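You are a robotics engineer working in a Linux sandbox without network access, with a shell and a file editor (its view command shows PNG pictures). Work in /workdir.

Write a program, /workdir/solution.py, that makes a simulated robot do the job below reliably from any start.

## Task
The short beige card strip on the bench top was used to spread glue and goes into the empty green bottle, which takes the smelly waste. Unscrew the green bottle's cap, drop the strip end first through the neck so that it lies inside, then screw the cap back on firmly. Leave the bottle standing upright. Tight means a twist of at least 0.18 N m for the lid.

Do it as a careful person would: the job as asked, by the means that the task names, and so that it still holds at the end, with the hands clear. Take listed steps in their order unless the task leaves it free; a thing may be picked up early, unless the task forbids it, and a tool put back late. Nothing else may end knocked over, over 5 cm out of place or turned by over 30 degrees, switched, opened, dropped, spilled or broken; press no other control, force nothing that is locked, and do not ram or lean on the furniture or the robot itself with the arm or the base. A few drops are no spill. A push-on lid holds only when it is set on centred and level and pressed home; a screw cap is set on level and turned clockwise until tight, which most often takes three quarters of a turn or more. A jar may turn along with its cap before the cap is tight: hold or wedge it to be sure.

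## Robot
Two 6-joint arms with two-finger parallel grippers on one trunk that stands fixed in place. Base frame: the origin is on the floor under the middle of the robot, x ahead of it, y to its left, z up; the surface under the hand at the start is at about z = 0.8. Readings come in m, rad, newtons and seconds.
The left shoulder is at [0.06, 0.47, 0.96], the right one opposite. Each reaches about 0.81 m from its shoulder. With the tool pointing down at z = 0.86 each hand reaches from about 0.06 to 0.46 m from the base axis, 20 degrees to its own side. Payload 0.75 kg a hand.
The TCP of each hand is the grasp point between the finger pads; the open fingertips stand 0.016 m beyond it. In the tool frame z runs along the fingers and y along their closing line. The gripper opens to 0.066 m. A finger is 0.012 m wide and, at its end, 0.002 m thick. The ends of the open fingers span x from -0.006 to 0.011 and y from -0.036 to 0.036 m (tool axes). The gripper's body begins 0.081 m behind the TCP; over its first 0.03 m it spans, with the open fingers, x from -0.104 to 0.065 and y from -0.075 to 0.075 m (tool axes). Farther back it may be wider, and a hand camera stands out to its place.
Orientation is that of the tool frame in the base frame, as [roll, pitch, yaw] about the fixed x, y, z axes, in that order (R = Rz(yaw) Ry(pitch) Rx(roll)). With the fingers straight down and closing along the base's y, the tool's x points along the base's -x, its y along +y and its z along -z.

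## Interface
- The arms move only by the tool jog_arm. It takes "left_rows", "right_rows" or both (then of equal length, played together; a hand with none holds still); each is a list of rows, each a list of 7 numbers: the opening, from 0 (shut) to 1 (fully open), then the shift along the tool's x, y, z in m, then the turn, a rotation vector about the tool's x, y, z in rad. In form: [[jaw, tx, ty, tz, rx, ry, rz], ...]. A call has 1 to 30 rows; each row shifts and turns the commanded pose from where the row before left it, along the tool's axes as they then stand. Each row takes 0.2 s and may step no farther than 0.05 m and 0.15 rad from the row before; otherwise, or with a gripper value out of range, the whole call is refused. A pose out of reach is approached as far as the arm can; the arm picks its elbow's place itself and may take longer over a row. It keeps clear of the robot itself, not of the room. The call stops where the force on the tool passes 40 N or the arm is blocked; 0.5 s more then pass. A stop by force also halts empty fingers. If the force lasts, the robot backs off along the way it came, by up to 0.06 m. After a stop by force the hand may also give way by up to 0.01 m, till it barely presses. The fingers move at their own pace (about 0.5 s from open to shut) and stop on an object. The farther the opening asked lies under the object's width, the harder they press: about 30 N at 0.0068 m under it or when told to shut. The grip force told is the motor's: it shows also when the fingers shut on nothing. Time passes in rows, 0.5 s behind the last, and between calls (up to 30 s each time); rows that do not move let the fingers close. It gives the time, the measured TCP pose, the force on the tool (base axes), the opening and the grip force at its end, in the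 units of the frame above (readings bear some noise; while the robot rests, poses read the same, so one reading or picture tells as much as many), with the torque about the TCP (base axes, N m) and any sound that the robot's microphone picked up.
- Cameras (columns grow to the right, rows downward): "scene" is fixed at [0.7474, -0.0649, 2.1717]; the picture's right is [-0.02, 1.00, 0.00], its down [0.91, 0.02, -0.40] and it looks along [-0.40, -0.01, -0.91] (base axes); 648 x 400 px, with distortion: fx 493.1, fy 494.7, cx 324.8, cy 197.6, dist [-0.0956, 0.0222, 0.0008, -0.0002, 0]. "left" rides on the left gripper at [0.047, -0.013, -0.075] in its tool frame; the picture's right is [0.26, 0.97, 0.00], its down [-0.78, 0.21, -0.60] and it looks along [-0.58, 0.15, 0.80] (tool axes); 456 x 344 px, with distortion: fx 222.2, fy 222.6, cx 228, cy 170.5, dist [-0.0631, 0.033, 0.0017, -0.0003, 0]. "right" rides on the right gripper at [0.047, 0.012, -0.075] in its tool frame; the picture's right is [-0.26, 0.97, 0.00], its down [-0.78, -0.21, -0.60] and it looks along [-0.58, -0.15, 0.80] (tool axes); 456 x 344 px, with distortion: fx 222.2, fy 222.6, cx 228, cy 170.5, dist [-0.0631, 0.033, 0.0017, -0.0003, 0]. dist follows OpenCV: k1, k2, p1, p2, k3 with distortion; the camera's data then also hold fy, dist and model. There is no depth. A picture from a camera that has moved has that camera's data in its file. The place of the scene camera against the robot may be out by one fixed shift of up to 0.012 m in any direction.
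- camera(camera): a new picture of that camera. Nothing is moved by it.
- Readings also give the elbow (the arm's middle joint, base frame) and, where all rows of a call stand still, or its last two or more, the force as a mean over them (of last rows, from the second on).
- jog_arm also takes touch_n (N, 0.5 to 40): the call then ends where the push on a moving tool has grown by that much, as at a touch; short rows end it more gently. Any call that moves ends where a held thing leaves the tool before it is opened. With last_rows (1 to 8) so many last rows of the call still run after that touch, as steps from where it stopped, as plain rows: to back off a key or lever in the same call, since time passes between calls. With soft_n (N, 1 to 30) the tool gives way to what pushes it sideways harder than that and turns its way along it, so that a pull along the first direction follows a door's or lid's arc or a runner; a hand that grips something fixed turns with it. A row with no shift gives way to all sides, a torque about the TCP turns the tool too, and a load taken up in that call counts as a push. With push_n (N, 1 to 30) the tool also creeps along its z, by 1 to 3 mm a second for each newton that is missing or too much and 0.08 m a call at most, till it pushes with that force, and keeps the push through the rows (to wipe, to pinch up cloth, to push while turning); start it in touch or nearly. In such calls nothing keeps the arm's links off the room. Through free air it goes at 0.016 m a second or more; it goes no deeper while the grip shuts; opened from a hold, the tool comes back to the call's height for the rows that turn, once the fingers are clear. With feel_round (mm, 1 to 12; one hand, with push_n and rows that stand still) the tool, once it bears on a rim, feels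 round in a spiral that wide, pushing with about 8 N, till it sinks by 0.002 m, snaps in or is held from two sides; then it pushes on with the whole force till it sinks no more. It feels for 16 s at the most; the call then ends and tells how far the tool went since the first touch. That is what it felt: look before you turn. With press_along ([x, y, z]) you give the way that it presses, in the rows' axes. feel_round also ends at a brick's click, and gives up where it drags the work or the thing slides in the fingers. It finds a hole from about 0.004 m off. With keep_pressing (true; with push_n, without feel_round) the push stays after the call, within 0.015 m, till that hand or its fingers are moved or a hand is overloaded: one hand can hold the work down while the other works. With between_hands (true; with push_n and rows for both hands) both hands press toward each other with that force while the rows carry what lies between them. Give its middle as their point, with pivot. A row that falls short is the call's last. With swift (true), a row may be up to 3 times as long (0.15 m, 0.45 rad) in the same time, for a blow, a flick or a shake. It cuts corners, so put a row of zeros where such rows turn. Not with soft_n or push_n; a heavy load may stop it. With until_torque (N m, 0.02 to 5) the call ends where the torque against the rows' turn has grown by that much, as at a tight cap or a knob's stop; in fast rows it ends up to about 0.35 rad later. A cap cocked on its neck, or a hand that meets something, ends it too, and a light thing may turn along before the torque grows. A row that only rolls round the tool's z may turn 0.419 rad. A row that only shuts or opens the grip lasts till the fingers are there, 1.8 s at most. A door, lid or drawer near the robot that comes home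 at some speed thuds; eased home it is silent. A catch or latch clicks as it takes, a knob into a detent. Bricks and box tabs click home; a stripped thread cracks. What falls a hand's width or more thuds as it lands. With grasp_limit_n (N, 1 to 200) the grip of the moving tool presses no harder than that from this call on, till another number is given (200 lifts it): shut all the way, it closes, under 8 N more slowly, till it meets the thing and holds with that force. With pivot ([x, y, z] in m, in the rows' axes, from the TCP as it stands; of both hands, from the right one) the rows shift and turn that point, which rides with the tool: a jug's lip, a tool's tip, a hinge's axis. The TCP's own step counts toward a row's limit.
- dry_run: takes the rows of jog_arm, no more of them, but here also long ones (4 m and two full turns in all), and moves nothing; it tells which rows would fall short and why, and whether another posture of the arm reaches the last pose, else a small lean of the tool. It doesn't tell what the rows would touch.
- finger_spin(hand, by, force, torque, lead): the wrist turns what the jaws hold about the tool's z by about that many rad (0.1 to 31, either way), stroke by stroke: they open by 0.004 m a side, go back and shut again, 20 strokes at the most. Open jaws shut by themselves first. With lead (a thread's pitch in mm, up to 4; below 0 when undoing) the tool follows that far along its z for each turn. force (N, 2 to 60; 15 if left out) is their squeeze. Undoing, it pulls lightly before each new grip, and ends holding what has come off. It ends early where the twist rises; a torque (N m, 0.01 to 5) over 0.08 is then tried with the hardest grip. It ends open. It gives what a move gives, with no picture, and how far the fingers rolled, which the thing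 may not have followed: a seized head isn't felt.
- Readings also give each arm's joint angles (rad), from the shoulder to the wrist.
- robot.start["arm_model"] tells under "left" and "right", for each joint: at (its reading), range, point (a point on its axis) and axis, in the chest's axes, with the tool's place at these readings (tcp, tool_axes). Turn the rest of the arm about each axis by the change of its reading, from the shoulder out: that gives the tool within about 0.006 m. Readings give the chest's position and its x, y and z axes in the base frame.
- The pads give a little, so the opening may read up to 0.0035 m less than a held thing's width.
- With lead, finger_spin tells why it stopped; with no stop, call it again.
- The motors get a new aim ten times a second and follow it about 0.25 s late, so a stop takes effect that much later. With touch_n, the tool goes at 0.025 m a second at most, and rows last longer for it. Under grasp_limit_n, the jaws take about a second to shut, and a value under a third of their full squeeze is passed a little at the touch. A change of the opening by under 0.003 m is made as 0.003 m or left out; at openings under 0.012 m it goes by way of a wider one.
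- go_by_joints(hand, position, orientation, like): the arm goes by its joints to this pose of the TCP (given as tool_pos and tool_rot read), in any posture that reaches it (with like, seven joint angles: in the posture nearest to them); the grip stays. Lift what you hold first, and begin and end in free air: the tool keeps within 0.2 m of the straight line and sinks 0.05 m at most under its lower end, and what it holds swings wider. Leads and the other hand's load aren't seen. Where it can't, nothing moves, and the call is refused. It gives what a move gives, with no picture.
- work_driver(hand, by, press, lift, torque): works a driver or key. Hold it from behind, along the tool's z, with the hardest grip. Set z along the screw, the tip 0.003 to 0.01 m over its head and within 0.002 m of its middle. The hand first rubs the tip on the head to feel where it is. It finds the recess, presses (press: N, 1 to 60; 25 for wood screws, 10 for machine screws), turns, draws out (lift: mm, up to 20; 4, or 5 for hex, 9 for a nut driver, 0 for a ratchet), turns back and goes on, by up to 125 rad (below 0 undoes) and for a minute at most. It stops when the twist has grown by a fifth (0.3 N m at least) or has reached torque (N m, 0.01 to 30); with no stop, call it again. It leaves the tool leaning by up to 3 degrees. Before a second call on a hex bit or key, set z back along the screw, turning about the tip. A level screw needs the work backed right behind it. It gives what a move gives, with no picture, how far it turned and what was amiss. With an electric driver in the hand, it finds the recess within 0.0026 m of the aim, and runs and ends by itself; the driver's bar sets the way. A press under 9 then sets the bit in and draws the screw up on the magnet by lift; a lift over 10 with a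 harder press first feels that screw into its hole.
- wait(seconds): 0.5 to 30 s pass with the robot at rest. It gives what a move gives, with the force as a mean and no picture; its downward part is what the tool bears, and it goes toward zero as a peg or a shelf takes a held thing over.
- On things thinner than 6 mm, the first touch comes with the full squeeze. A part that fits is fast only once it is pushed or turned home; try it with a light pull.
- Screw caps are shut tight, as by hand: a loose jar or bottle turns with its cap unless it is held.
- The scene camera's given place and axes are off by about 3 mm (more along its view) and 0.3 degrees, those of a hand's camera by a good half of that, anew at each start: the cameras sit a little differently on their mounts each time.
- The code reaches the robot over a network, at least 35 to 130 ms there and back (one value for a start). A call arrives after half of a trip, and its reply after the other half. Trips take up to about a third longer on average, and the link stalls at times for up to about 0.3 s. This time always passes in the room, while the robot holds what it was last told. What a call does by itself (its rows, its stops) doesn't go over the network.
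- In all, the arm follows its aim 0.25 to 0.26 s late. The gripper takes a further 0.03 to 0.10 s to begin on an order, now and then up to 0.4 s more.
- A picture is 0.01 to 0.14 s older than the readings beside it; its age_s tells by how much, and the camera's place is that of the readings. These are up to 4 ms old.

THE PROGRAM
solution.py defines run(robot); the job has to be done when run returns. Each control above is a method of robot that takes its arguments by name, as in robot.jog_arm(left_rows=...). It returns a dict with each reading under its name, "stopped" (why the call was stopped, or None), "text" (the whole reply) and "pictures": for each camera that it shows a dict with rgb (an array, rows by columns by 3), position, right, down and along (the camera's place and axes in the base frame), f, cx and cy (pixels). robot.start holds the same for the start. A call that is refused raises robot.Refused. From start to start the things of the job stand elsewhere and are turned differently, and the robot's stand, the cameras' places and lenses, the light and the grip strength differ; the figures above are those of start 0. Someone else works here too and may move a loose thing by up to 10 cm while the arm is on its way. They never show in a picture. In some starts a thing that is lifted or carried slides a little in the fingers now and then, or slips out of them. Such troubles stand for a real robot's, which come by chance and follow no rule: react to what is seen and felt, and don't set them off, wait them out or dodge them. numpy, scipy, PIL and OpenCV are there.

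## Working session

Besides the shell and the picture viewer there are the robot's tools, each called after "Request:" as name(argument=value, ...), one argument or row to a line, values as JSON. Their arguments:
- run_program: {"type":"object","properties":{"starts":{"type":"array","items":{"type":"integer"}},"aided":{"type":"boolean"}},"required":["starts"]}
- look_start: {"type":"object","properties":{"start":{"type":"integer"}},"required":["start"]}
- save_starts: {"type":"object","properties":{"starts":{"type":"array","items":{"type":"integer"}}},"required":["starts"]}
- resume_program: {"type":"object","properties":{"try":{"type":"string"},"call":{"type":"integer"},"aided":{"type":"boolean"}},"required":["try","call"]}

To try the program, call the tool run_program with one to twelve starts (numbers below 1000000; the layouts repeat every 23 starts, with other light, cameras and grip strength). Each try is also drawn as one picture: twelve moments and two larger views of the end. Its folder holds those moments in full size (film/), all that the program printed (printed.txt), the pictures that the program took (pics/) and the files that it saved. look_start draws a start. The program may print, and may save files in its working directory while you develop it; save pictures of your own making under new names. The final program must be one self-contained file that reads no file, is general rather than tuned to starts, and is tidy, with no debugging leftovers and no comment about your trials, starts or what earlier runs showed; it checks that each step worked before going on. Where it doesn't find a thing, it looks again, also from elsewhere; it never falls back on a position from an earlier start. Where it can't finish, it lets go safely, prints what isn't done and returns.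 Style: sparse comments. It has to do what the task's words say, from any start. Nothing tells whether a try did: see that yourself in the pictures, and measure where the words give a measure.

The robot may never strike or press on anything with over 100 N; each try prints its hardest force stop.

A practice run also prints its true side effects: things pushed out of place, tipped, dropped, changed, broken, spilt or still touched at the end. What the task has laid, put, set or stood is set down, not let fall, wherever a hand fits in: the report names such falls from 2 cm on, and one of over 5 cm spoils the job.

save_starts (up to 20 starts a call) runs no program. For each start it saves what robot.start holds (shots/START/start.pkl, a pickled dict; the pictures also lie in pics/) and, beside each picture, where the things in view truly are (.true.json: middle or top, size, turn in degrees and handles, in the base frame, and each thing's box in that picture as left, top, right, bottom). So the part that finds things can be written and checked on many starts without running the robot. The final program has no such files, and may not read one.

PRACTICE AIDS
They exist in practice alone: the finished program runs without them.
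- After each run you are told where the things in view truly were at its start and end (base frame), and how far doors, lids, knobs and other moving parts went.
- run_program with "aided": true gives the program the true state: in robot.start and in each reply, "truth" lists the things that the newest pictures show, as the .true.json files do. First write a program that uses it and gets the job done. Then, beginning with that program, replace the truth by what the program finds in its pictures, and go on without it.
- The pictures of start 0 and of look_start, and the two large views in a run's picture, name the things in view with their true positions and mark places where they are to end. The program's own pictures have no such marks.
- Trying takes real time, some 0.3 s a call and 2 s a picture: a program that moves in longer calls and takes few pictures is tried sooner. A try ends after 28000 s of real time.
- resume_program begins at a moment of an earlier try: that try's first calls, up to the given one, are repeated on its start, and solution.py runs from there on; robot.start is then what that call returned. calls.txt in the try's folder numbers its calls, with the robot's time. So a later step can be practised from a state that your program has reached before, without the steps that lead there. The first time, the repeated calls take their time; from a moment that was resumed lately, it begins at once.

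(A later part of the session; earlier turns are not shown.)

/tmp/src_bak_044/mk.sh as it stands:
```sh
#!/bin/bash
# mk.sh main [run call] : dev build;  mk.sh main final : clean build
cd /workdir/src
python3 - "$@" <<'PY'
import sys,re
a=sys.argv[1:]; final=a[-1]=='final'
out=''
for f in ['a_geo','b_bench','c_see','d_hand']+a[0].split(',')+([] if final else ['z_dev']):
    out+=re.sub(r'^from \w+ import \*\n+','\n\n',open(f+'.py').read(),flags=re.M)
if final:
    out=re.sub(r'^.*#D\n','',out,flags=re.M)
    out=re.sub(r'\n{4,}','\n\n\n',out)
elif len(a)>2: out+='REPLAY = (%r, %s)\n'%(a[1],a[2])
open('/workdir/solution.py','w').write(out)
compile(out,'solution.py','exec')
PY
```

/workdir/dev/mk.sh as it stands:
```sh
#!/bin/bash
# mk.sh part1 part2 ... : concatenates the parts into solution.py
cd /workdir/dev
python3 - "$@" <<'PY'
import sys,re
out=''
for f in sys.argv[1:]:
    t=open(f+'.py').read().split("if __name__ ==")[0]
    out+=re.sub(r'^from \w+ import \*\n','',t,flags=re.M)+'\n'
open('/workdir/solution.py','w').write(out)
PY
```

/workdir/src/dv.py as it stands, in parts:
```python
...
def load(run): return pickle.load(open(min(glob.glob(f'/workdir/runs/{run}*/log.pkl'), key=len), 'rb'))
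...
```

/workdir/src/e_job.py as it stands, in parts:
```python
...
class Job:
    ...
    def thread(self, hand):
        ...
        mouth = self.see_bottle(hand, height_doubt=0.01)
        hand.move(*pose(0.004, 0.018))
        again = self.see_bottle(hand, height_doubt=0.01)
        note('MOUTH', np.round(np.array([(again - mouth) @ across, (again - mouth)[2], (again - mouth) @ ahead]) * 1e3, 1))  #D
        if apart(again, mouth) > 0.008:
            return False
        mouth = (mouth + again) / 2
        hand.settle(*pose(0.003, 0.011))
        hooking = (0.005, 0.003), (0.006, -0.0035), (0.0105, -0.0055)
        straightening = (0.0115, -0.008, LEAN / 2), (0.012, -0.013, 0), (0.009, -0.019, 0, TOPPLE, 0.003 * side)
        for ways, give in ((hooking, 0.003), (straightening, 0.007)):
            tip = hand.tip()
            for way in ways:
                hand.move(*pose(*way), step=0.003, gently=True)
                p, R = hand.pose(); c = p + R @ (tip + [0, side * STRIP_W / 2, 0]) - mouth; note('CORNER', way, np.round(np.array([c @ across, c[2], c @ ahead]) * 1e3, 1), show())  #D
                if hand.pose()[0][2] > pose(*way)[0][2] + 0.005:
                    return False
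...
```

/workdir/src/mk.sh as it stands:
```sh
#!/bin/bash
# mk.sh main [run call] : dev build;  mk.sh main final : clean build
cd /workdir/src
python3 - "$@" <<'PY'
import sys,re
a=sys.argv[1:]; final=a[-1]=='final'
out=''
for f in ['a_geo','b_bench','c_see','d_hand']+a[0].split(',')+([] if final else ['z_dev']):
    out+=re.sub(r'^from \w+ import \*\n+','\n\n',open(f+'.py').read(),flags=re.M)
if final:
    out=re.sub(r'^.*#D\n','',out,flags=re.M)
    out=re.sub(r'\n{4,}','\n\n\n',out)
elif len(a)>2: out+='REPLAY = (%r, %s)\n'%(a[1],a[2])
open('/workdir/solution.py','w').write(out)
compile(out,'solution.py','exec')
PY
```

```bash
cd /workdir/src && sed -i 's/(0.005, 0.003), (0.006, -0.0035), (0.0105, -0.0055)/(0.005, 0.003), (0.006, -0.0042), (0.0105, -0.0058)/' e_job.py && ./mk.sh e_job final && cd .. && awk 'length>120' solution.py; grep -n "note(\|keep(\|#D\|show()" solution.py; wc solution.py; cp solution.py /tmp/solution_063.py
```

```text
 1461  8329 67573 solution.py
```

Request:
run_program(
  starts=[500013,500014,500015,500016,500017,500018,500019,500020,500021,500022,500023,500024],
)

```text
start 500013: the program ran to its end; ended at 457 s after 223 calls; force stops 0; side effects: none; picture: runs/063_start500013/film.png
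truly, at the start (base frame, m): thinner bottle middle [0.441, 0.25, 0.901], turned -148.0 degrees; card strip middle [0.366, -0.08, 0.801], turned -92.0 degrees; lid middle [0.441, 0.25, 0.998], turned -148.0 degrees; lasting margin middle [0.571, -0.348, 0.9], its own corners [[0.64, -0.32, 0.887], [0.522, -0.319, 0.914], [0.522, -0.372, 0.914], [0.64, -0.387, 0.887]], 44% lying open; bench stove knob middle [0.55, 0.358, 0.858], turned to 0.0 degrees (shut 0.0, open 150.0)
truly, at the end (base frame, m): thinner bottle middle [0.442, 0.251, 0.901], turned -154.0 degrees; lid middle [0.442, 0.251, 0.999], turned -155.0 degrees; lasting margin middle [0.571, -0.348, 0.9], its own corners [[0.64, -0.32, 0.887], [0.522, -0.319, 0.914], [0.522, -0.372, 0.914], [0.64, -0.387, 0.887]], 44% lying open; bench stove knob middle [0.55, 0.358, 0.858], turned to 0.0 degrees (shut 0.0, open 150.0); lasting margin middle [0.571, -0.202, 0.901], its own corners [[0.64, -0.163, 0.887], [0.522, -0.178, 0.915], [0.522, -0.231, 0.916], [0.64, -0.23, 0.887]], 49% lying open
truly, parts that move: bench stove knob turns from 0 (shut) to 150 (open) degrees: 0 at the start, 0 to 0 on the way, 0 at the end; pincer handle turns from 0 (shut) to 42 (open) degrees: 10 at the start, 10 to 10 on the way, 10 at the end
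Setback in unscrew: the bottle slid in the fingers
Setback in drop_strip: the strip is not where it was
The cap bears 0.39 N m after 240 degrees.
Done: the strip is in the bottle and the cap is on tight.

start 500014: the program ran to its end; ended at 452 s after 241 calls; force stops 0; side effects: none; picture: runs/063_start500014/film.png
truly, at the start (base frame, m): thinner bottle middle [0.402, 0.26, 0.901], turned -12.0 degrees; card strip middle [0.436, 0.084, 0.801], turned 111.0 degrees; lid middle [0.402, 0.26, 0.998], turned -12.0 degrees; lasting margin middle [0.571, -0.348, 0.9], its own corners [[0.64, -0.32, 0.887], [0.522, -0.319, 0.914], [0.522, -0.372, 0.914], [0.64, -0.387, 0.887]], 44% lying open
truly, at the end (base frame, m): thinner bottle middle [0.403, 0.258, 0.901], turned -10.0 degrees; lid middle [0.403, 0.258, 0.999], turned -4.0 degrees; lasting margin middle [0.571, -0.348, 0.9], its own corners [[0.64, -0.32, 0.887], [0.522, -0.319, 0.914], [0.522, -0.372, 0.914], [0.64, -0.387, 0.887]], 44% lying open; bench stove knob middle [0.55, 0.358, 0.858], turned to 0.0 degrees (shut 0.0, open 150.0)
truly, parts that move: bench stove knob turns from 0 (shut) to 150 (open) degrees: 0 at the start, 0 to 0 on the way, 0 at the end; pincer handle turns from 0 (shut) to 42 (open) degrees: 10 at the start, 10 to 10 on the way, 10 at the end
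Setback in drop_strip: the strip lay askew in the fingers and was drawn nearer
The cap bears 0.32 N m after 240 degrees.
Done: the strip is in the bottle and the cap is on tight.

start 500015: the program ran to its end; ended at 383 s after 191 calls; force stops 0; side effects: none; picture: runs/063_start500015/film.png
truly, at the start (base frame, m): thinner bottle middle [0.39, 0.116, 0.901], turned -130.0 degrees; card strip middle [0.492, -0.026, 0.801], turned -97.0 degrees; lid middle [0.39, 0.116, 0.998], turned -130.0 degrees; lasting margin middle [0.571, -0.348, 0.9], its own corners [[0.64, -0.32, 0.887], [0.522, -0.319, 0.914], [0.522, -0.372, 0.914], [0.64, -0.387, 0.887]], 44% lying open
truly, at the end (base frame, m): thinner bottle middle [0.39, 0.118, 0.901], turned -128.0 degrees; lid middle [0.39, 0.118, 0.999], turned -119.0 degrees; lasting margin middle [0.571, -0.348, 0.9], its own corners [[0.64, -0.32, 0.887], [0.522, -0.319, 0.914], [0.522, -0.372, 0.914], [0.64, -0.387, 0.887]], 44% lying open; bench stove knob middle [0.55, 0.358, 0.858], turned to 0.0 degrees (shut 0.0, open 150.0); lasting margin middle [0.571, -0.202, 0.901], its own corners [[0.64, -0.163, 0.887], [0.522, -0.178, 0.915], [0.522, -0.231, 0.916], [0.64, -0.23, 0.887]], 49% lying open
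truly, parts that move: bench stove knob turns from 0 (shut) to 150 (open) degrees: 0 at the start, 0 to 0 on the way, 0 at the end; pincer handle turns from 0 (shut) to 42 (open) degrees: 10 at the start, 10 to 10 on the way, 10 at the end
Setback in drop_strip: the strip lay askew in the fingers and was drawn nearer
The cap bears 0.39 N m after 242 degrees.
Done: the strip is in the bottle and the cap is on tight.

start 500016: the program ran to its end; ended at 373 s after 192 calls; force stops 0; side effects: none; picture: runs/063_start500016/film.png
truly, at the start (base frame, m): thinner bottle middle [0.421, 0.093, 0.901], turned -141.0 degrees; card strip middle [0.378, -0.14, 0.801], turned 89.0 degrees; lid middle [0.421, 0.093, 0.998], turned -141.0 degrees; lasting margin middle [0.571, -0.348, 0.9], its own corners [[0.64, -0.32, 0.887], [0.522, -0.319, 0.914], [0.522, -0.372, 0.914], [0.64, -0.387, 0.887]], 44% lying open
truly, at the end (base frame, m): thinner bottle middle [0.422, 0.09, 0.901], turned -146.0 degrees; lasting margin middle [0.571, -0.348, 0.9], its own corners [[0.64, -0.32, 0.887], [0.522, -0.319, 0.914], [0.522, -0.372, 0.914], [0.64, -0.387, 0.887]], 44% lying open; bench stove knob middle [0.55, 0.358, 0.858], turned to 0.0 degrees (shut 0.0, open 150.0); lid middle [0.422, 0.09, 0.999], turned -137.0 degrees
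truly, parts that move: bench stove knob turns from 0 (shut) to 150 (open) degrees: 0 at the start, 0 to 0 on the way, 0 at the end; pincer handle turns from 0 (shut) to 42 (open) degrees: 10 at the start, 10 to 10 on the way, 10 at the end
The cap bears 0.37 N m after 241 degrees.
Done: the strip is in the bottle and the cap is on tight.

start 500017: the program ran to its end; ended at 439 s after 217 calls; force stops 0; side effects: none; picture: runs/063_start500017/film.png
truly, at the start (base frame, m): thinner bottle middle [0.471, 0.146, 0.901], turned -148.0 degrees; card strip middle [0.502, -0.016, 0.801], turned -27.0 degrees; lid middle [0.471, 0.146, 0.998], turned -148.0 degrees; lasting margin middle [0.571, -0.348, 0.9], its own corners [[0.64, -0.32, 0.887], [0.522, -0.319, 0.914], [0.522, -0.372, 0.914], [0.64, -0.387, 0.887]], 44% lying open; bench stove knob middle [0.55, 0.358, 0.858], turned to 0.0 degrees (shut 0.0, open 150.0)
truly, at the end (base frame, m): thinner bottle middle [0.47, 0.145, 0.901], turned -148.0 degrees; lid middle [0.47, 0.145, 0.999], turned -139.0 degrees; lasting margin middle [0.571, -0.348, 0.9], its own corners [[0.64, -0.32, 0.887], [0.522, -0.319, 0.914], [0.522, -0.372, 0.914], [0.64, -0.387, 0.887]], 44% lying open; bench stove knob middle [0.55, 0.358, 0.858], turned to 0.0 degrees (shut 0.0, open 150.0); lasting margin middle [0.571, -0.202, 0.901], its own corners [[0.64, -0.163, 0.887], [0.522, -0.178, 0.915], [0.522, -0.231, 0.916], [0.64, -0.23, 0.887]], 49% lying open
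truly, parts that move: bench stove knob turns from 0 (shut) to 150 (open) degrees: 0 at the start, 0 to 0 on the way, 0 at the end; pincer handle turns from 0 (shut) to 42 (open) degrees: 10 at the start, 10 to 10 on the way, 10 at the end
The cap bears 0.42 N m after 251 degrees.
Done: the strip is in the bottle and the cap is on tight.

start 500018: the program ran to its end; ended at 397 s after 197 calls; force stops 0; side effects: none; picture: runs/063_start500018/film.png
truly, at the start (base frame, m): thinner bottle middle [0.453, 0.206, 0.901], turned 93.0 degrees; card strip middle [0.459, 0.11, 0.801], turned 124.0 degrees; lid middle [0.453, 0.206, 0.998], turned 93.0 degrees; lasting margin middle [0.571, -0.298, 0.9], its own corners [[0.64, -0.27, 0.887], [0.522, -0.269, 0.914], [0.522, -0.322, 0.914], [0.64, -0.337, 0.887]], 44% lying open; bench stove knob middle [0.55, 0.408, 0.858], turned to 0.0 degrees (shut 0.0, open 150.0)
truly, at the end (base frame, m): thinner bottle middle [0.452, 0.206, 0.901], turned 92.0 degrees; lid middle [0.452, 0.206, 0.999], turned 100.0 degrees; bench stove knob middle [0.55, 0.408, 0.858], turned to 0.0 degrees (shut 0.0, open 150.0); lasting margin middle [0.571, -0.298, 0.9], its own corners [[0.64, -0.27, 0.887], [0.522, -0.269, 0.914], [0.522, -0.322, 0.914], [0.64, -0.337, 0.887]], 44% lying open
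truly, parts that move: bench stove knob turns from 0 (shut) to 150 (open) degrees: 0 at the start, 0 to 0 on the way, 0 at the end
The cap bears 0.35 N m after 240 degrees.
Done: the strip is in the bottle and the cap is on tight.

start 500019: the program ran to its end; ended at 440 s after 215 calls; force stops 0; side effects: none; picture: runs/063_start500019/film.png
truly, at the start (base frame, m): thinner bottle middle [0.468, 0.12, 0.901], turned -60.0 degrees; card strip middle [0.37, 0.045, 0.801], turned 90.0 degrees; lid middle [0.468, 0.12, 0.998], turned -60.0 degrees; lasting margin middle [0.571, -0.348, 0.9], its own corners [[0.64, -0.32, 0.887], [0.522, -0.319, 0.914], [0.522, -0.372, 0.914], [0.64, -0.387, 0.887]], 44% lying open
truly, at the end (base frame, m): thinner bottle middle [0.467, 0.12, 0.901], turned -51.0 degrees; lasting margin middle [0.571, -0.348, 0.9], its own corners [[0.64, -0.32, 0.887], [0.522, -0.319, 0.914], [0.522, -0.372, 0.914], [0.64, -0.387, 0.887]], 44% lying open; bench stove knob middle [0.55, 0.358, 0.858], turned to 0.0 degrees (shut 0.0, open 150.0); lid middle [0.467, 0.12, 0.998], turned -52.0 degrees
truly, parts that move: bench stove knob turns from 0 (shut) to 150 (open) degrees: 0 at the start, 0 to 0 on the way, 0 at the end; pincer handle turns from 0 (shut) to 42 (open) degrees: 10 at the start, 10 to 10 on the way, 10 at the end
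Setback in drop_strip: the fingers missed the strip
The cap bears 0.34 N m after 239 degrees.
Done: the strip is in the bottle and the cap is on tight.

start 500020: the program ran to its end; ended at 567 s after 295 calls; force stops 0; side effects: none; picture: runs/063_start500020/film.png
truly, at the start (base frame, m): thinner bottle middle [0.35, 0.147, 0.901], turned -172.0 degrees; card strip middle [0.423, 0.043, 0.801], turned 174.0 degrees; lid middle [0.35, 0.147, 0.998], turned -173.0 degrees; lasting margin middle [0.521, -0.348, 0.9], its own corners [[0.59, -0.32, 0.887], [0.472, -0.319, 0.914], [0.472, -0.372, 0.914], [0.59, -0.387, 0.887]], 44% lying open; bench stove knob middle [0.5, 0.358, 0.858], turned to 0.0 degrees (shut 0.0, open 150.0); lasting margin middle [0.521, -0.202, 0.901], its own corners [[0.59, -0.163, 0.887], [0.472, -0.178, 0.915], [0.472, -0.231, 0.916], [0.59, -0.23, 0.887]], 49% lying open; shoe on its last middle [0.59, -0.349, 0.853], turned 180.0 degrees; pincer handle middle [0.58, -0.485, 0.809], turned to 10.0 degrees (shut 0.0, open 42.0)
truly, at the end (base frame, m): thinner bottle middle [0.354, 0.142, 0.901], turned -172.0 degrees; lid middle [0.354, 0.142, 0.999], turned -179.0 degrees; lasting margin middle [0.521, -0.348, 0.9], its own corners [[0.59, -0.32, 0.887], [0.472, -0.319, 0.914], [0.472, -0.372, 0.914], [0.59, -0.387, 0.887]], 44% lying open; bench stove knob middle [0.5, 0.358, 0.858], turned to 0.0 degrees (shut 0.0, open 150.0); lasting margin middle [0.521, -0.202, 0.901], its own corners [[0.59, -0.163, 0.887], [0.472, -0.178, 0.915], [0.472, -0.231, 0.916], [0.59, -0.23, 0.887]], 49% lying open; shoe on its last middle [0.59, -0.349, 0.853], turned 180.0 degrees; pincer handle middle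 [0.58, -0.485, 0.809], turned to 10.0 degrees (shut 0.0, open 42.0)
truly, parts that move: bench stove knob turns from 0 (shut) to 150 (open) degrees: 0 at the start, 0 to 0 on the way, 0 at the end; pincer handle turns from 0 (shut) to 42 (open) degrees: 10 at the start, 10 to 10 on the way, 10 at the end
Setback in drop_strip: the strip lay askew in the fingers and was drawn nearer
Setback in drop_strip: the bottle slid in the fingers
The cap bears 0.33 N m after 240 degrees.
Done: the strip is in the bottle and the cap is on tight.

start 500021: the program ran to its end; ended at 433 s after 215 calls; force stops 0; side effects: none; picture: runs/063_start500021/film.png
truly, at the start (base frame, m): thinner bottle middle [0.467, 0.112, 0.901], turned -170.0 degrees; card strip middle [0.48, -0.053, 0.801], turned 123.0 degrees; lid middle [0.467, 0.112, 0.998], turned -170.0 degrees; lasting margin middle [0.571, -0.348, 0.9], its own corners [[0.64, -0.32, 0.887], [0.522, -0.319, 0.914], [0.522, -0.372, 0.914], [0.64, -0.387, 0.887]], 44% lying open
truly, at the end (base frame, m): thinner bottle middle [0.468, 0.106, 0.901], turned -178.0 degrees; lasting margin middle [0.571, -0.348, 0.9], its own corners [[0.64, -0.32, 0.887], [0.522, -0.319, 0.914], [0.522, -0.372, 0.914], [0.64, -0.387, 0.887]], 44% lying open; bench stove knob middle [0.55, 0.358, 0.858], turned to 0.0 degrees (shut 0.0, open 150.0); lid middle [0.468, 0.106, 0.999], turned -164.0 degrees
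truly, parts that move: bench stove knob turns from 0 (shut) to 150 (open) degrees: 0 at the start, 0 to 0 on the way, 0 at the end; pincer handle turns from 0 (shut) to 42 (open) degrees: 10 at the start, 10 to 10 on the way, 10 at the end
Setback in drop_strip: the strip lay askew in the fingers and was drawn nearer
The cap bears 0.36 N m after 245 degrees.
Done: the strip is in the bottle and the cap is on tight.

start 500022: the program ran to its end; ended at 424 s after 223 calls; force stops 0; side effects: none; picture: runs/063_start500022/film.png
truly, at the start (base frame, m): thinner bottle middle [0.389, 0.198, 0.901], turned -46.0 degrees; card strip middle [0.425, 0.103, 0.801], turned 63.0 degrees; lid middle [0.389, 0.198, 0.998], turned -46.0 degrees; lasting margin middle [0.571, -0.298, 0.9], its own corners [[0.64, -0.27, 0.887], [0.522, -0.269, 0.914], [0.522, -0.322, 0.914], [0.64, -0.337, 0.887]], 44% lying open; bench stove knob middle [0.55, 0.408, 0.858], turned to 0.0 degrees (shut 0.0, open 150.0)
truly, at the end (base frame, m): thinner bottle middle [0.392, 0.197, 0.901], turned -49.0 degrees; lid middle [0.392, 0.197, 0.999], turned -41.0 degrees; bench stove knob middle [0.55, 0.408, 0.858], turned to 0.0 degrees (shut 0.0, open 150.0); lasting margin middle [0.571, -0.298, 0.9], its own corners [[0.64, -0.27, 0.887], [0.522, -0.269, 0.914], [0.522, -0.322, 0.914], [0.64, -0.337, 0.887]], 44% lying open
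truly, parts that move: bench stove knob turns from 0 (shut) to 150 (open) degrees: 0 at the start, 0 to 0 on the way, 0 at the end; pincer handle turns from 0 (shut) to 42 (open) degrees: 10 at the start, 10 to 10 on the way, 10 at the end
Setback in unscrew: the bottle slid in the fingers
The cap bears 0.37 N m after 245 degrees.
Done: the strip is in the bottle and the cap is on tight.

start 500023: the program ran to its end; ended at 372 s after 191 calls; force stops 0; side effects: none; picture: runs/063_start500023/film.png
truly, at the start (base frame, m): thinner bottle middle [0.312, 0.097, 0.901], turned -169.0 degrees; card strip middle [0.301, 0.003, 0.801], turned -118.0 degrees; lid middle [0.312, 0.097, 0.998], turned -169.0 degrees; lasting margin middle [0.571, -0.348, 0.9], its own corners [[0.64, -0.32, 0.887], [0.522, -0.319, 0.914], [0.522, -0.372, 0.914], [0.64, -0.387, 0.887]], 44% lying open; bench stove knob middle [0.55, 0.358, 0.858], turned to 0.0 degrees (shut 0.0, open 150.0)
truly, at the end (base frame, m): thinner bottle middle [0.312, 0.1, 0.901], turned -170.0 degrees; lid middle [0.312, 0.1, 0.999], turned -158.0 degrees; lasting margin middle [0.571, -0.348, 0.9], its own corners [[0.64, -0.32, 0.887], [0.522, -0.319, 0.914], [0.522, -0.372, 0.914], [0.64, -0.387, 0.887]], 44% lying open; bench stove knob middle [0.55, 0.358, 0.858], turned to 0.0 degrees (shut 0.0, open 150.0)
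truly, parts that move: bench stove knob turns from 0 (shut) to 150 (open) degrees: 0 at the start, 0 to 0 on the way, 0 at the end
The cap bears 0.34 N m after 242 degrees.
Done: the strip is in the bottle and the cap is on tight.

start 500024: the program ran to its end; ended at 373 s after 191 calls; force stops 0; side effects: none; picture: runs/063_start500024/film.png
truly, at the start (base frame, m): thinner bottle middle [0.25, 0.159, 0.901], turned 11.0 degrees; card strip middle [0.381, 0.07, 0.801], turned -86.0 degrees; lid middle [0.25, 0.159, 0.998], turned 11.0 degrees; lasting margin middle [0.521, -0.348, 0.9], its own corners [[0.59, -0.32, 0.887], [0.472, -0.319, 0.914], [0.472, -0.372, 0.914], [0.59, -0.387, 0.887]], 44% lying open; bench stove knob middle [0.5, 0.358, 0.858], turned to 0.0 degrees (shut 0.0, open 150.0); lasting margin middle [0.521, -0.202, 0.901], its own corners [[0.59, -0.163, 0.887], [0.472, -0.178, 0.915], [0.472, -0.231, 0.916], [0.59, -0.23, 0.887]], 49% lying open; shoe on its last middle [0.59, -0.349, 0.853], turned 180.0 degrees; pincer handle middle [0.58, -0.485, 0.809], turned to 10.0 degrees (shut 0.0, open 42.0)
truly, at the end (base frame, m): thinner bottle middle [0.251, 0.157, 0.901], turned 10.0 degrees; lid middle [0.251, 0.157, 0.999], turned 16.0 degrees; lasting margin middle [0.521, -0.348, 0.9], its own corners [[0.59, -0.32, 0.887], [0.472, -0.319, 0.914], [0.472, -0.372, 0.914], [0.59, -0.387, 0.887]], 44% lying open; bench stove knob middle [0.5, 0.358, 0.858], turned to 0.0 degrees (shut 0.0, open 150.0); lasting margin middle [0.521, -0.202, 0.901], its own corners [[0.59, -0.163, 0.887], [0.472, -0.178, 0.915], [0.472, -0.231, 0.916], [0.59, -0.23, 0.887]], 49% lying open; shoe on its last middle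 [0.59, -0.349, 0.853], turned 180.0 degrees; pincer handle middle [0.58, -0.485, 0.809], turned to 10.0 degrees (shut 0.0, open 42.0)
truly, parts that move: bench stove knob turns from 0 (shut) to 150 (open) degrees: 0 at the start, 0 to 0 on the way, 0 at the end; pincer handle turns from 0 (shut) to 42 (open) degrees: 10 at the start, 10 to 10 on the way, 10 at the end
The cap bears 0.33 N m after 241 degrees.
Done: the strip is in the bottle and the cap is on tight.
```

```bash
cd /workdir && cmp solution.py /tmp/solution_063.py && echo same; cat /tmp/t43.py; ls; wc solution.py
```

```text
same
import sys,glob,json,cv2,numpy as np
ims=[]
for d in sorted(glob.glob('/workdir/runs/'+sys.argv[1]+'_*')):
    best=None
    for f in sorted(glob.glob(d+'/pics/*_left.json')):
        j=json.load(open(f)); p=np.array(j['position'])
        R=np.array([j['right'],j['down'],j['along']]); q=R@np.array([0,0,-1.0])
        if not (1.10<p[2]<1.145 and q[2]>0.3): continue
        im=cv2.imread(f[:-4]+'png')
        u,v=int(j['cx']+j['f']*q[0]/q[2]),int(j['cy']+j['f']*q[1]/q[2])
        if not(50<u<406 and 50<v<294): continue
        pad=cv2.copyMakeBorder(im,200,200,200,200,0)
        c=pad[v+150:v+250,u+150:u+250].astype(float); g=((c[...,1]-c[...,0]/2-c[...,2]/2)>12)
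        y,x=np.mgrid[-50:50,-50:50]; ring=(np.hypot(x,y)>28)&(np.hypot(x,y)<36)
        s=g[ring].mean()
        if s>0.45: best=(s,c.astype(np.uint8),f)
    if best is None: print('none',d); continue
    im=cv2.resize(((best[1]/255)**0.7*255).astype(np.uint8),(300,300),interpolation=cv2.INTER_CUBIC); cv2.putText(im,d.split('start')[-1]+' '+best[2][-13:-10],(4,18),0,0.6,(0,255,255),2); ims.append(im)
while len(ims)%4: ims.append(ims[0]*0)
cv2.imwrite('/tmp/m.png',np.vstack([np.hstack(ims[i:i+4]) for i in range(0,len(ims),4)]))
dev
pics
runs
shots
solution.py
src
start0
 1461  8329 67573 solution.py
```

```bash
cd /workdir && python3 /tmp/t43.py 063; ls runs | grep 063
```

```text
none /workdir/runs/063_start500015
none /workdir/runs/063_start500024
063_start500013
063_start500014
063_start500015
063_start500016
063_start500017
063_start500018
063_start500019
063_start500020
063_start500021
063_start500022
063_start500023
063_start500024
```

View /tmp/m.png

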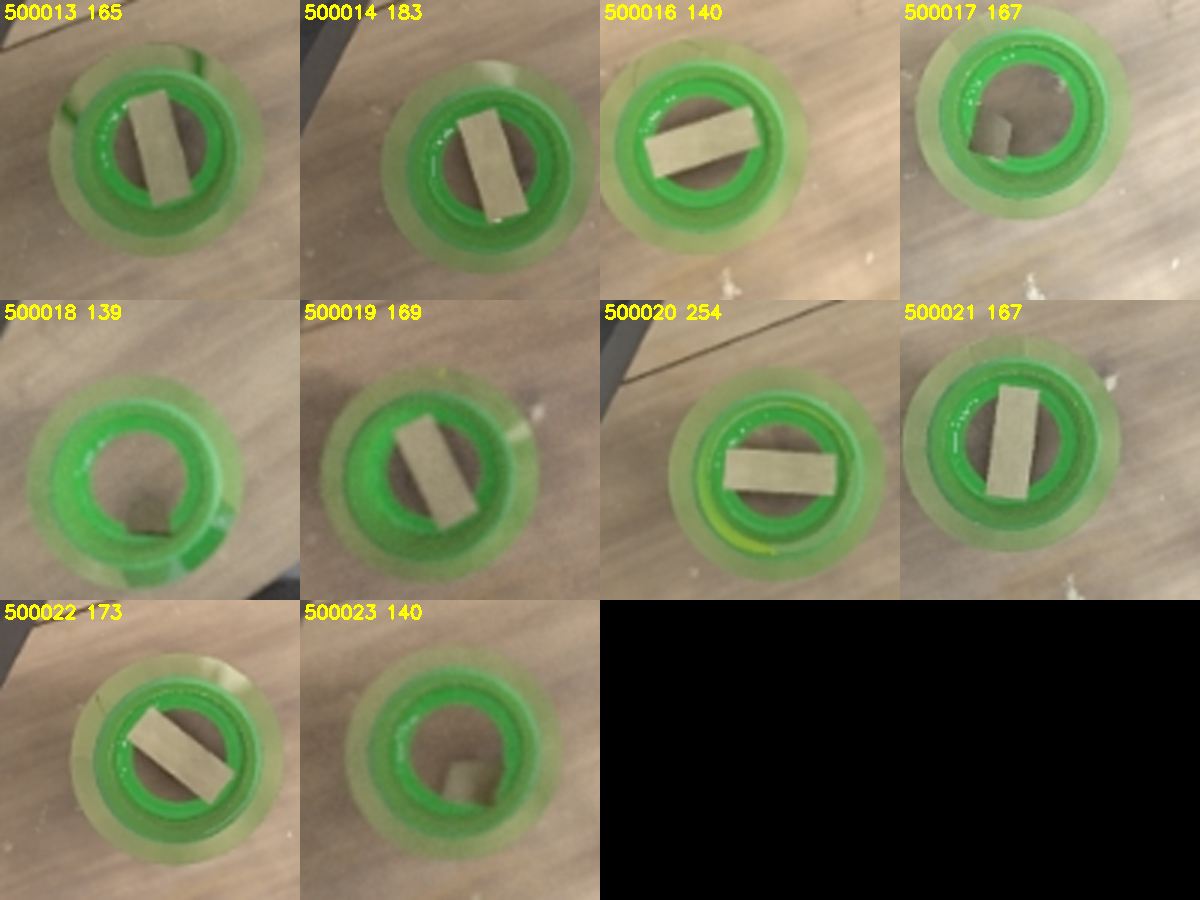

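```bash
cd /workdir && for s in 500015 500024; do echo == $s; cat runs/063_start$s/printed.txt | tail -20; python3 - <<EOF
import glob,json,numpy as np
for f in sorted(glob.glob('/workdir/runs/063_start$s/pics/*_left.json')):
    j=json.load(open(f)); p=np.array(j['position'])
    R=np.array([j['right'],j['down'],j['along']]); q=R@np.array([0,0,-1.0])
    print(f[-13:-5],np.round(p,3),np.round(q,2))
EOF
done | tail -120
```

```text
== 500015
Setback in drop_strip: the strip lay askew in the fingers and was drawn nearer
The cap bears 0.39 N m after 242 degrees.
Done: the strip is in the bottle and the cap is on tight.
000_left [0.203 0.135 1.266] [-0.01 -0.59  0.8 ]
029_left [0.346 0.145 1.148] [ 0.01 -0.59  0.81]
032_left [0.43  0.1   1.135] [ 0.05 -0.56  0.83]
035_left [0.434 0.096 1.107] [ 0.06 -0.56  0.83]
149_left [0.354 0.132 1.173] [-0.11  0.15  0.98]
151_left [0.383 0.102 1.12 ] [-0.1   0.16  0.98]
176_left [0.318 0.318 1.025] [-0.04 -0.65  0.76]
179_left [0.308 0.318 0.915] [-0.03 -0.62  0.78]
183_left [0.31  0.319 0.905] [-0.03 -0.62  0.78]
188_left [0.345 0.131 1.146] [-0.06 -0.61  0.79]
190_left [0.396 0.068 1.131] [ 0.06 -0.61  0.79]
195_left [0.396 0.062 1.107] [ 0.07 -0.61  0.79]
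196_left [0.395 0.062 1.107] [ 0.07 -0.61  0.79]
== 500024
The cap bears 0.33 N m after 241 degrees.
Done: the strip is in the bottle and the cap is on tight.
000_left [0.252 0.28  1.267] [-0.01 -0.59  0.81]
044_left [0.274 0.169 1.147] [ 0.   -0.59  0.81]
047_left [0.345 0.125 1.14 ] [-0.07 -0.57  0.82]
050_left [0.349 0.125 1.111] [-0.06 -0.57  0.82]
132_left [0.278 0.177 1.176] [-0.3   0.11  0.95]
134_left [0.301 0.144 1.124] [-0.28  0.12  0.95]
160_left [0.264 0.339 1.025] [ 0.07 -0.62  0.78]
164_left [0.265 0.334 0.921] [ 0.06 -0.62  0.78]
171_left [0.267 0.334 0.911] [ 0.05 -0.62  0.79]
176_left [0.261 0.162 1.151] [ 0.05 -0.62  0.78]
178_left [0.31  0.093 1.143] [-0.02 -0.54  0.84]
180_left [0.312 0.092 1.116] [-0.01 -0.54  0.84]
181_left [0.312 0.091 1.116] [-0.01 -0.54  0.84]
```

```bash
cd /workdir && python3 - <<EOF
import cv2,numpy as np
fs=['runs/063_start500015/pics/151_left.png','runs/063_start500024/pics/134_left.png','runs/063_start500015/pics/195_left.png','runs/063_start500024/pics/180_left.png']
ims=[cv2.resize(((cv2.imread(f)/255)**0.8*255).astype(np.uint8),None,fx=1.6,fy=1.6,interpolation=cv2.INTER_CUBIC) for f in fs]
cv2.imwrite('/tmp/m2.png',np.vstack([np.hstack(ims[:2]),np.hstack(ims[2:])]))
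EOF
ls runs/063_start500024 runs/063_start500024/film; grep -n -i "thud" runs/063_start500024/calls.txt runs/063_start500015/calls.txt | head
```

```text
runs/063_start500024:
calls.txt
film
film.png
pics
printed.txt
solution.py

runs/063_start500024/film:
00_0s.png
01_19s.png
02_36s.png
03_68s.png
04_99s.png
05_120s.png
06_143s.png
07_171s.png
08_226s.png
09_283s.png
10_332s.png
11_373s.png
```

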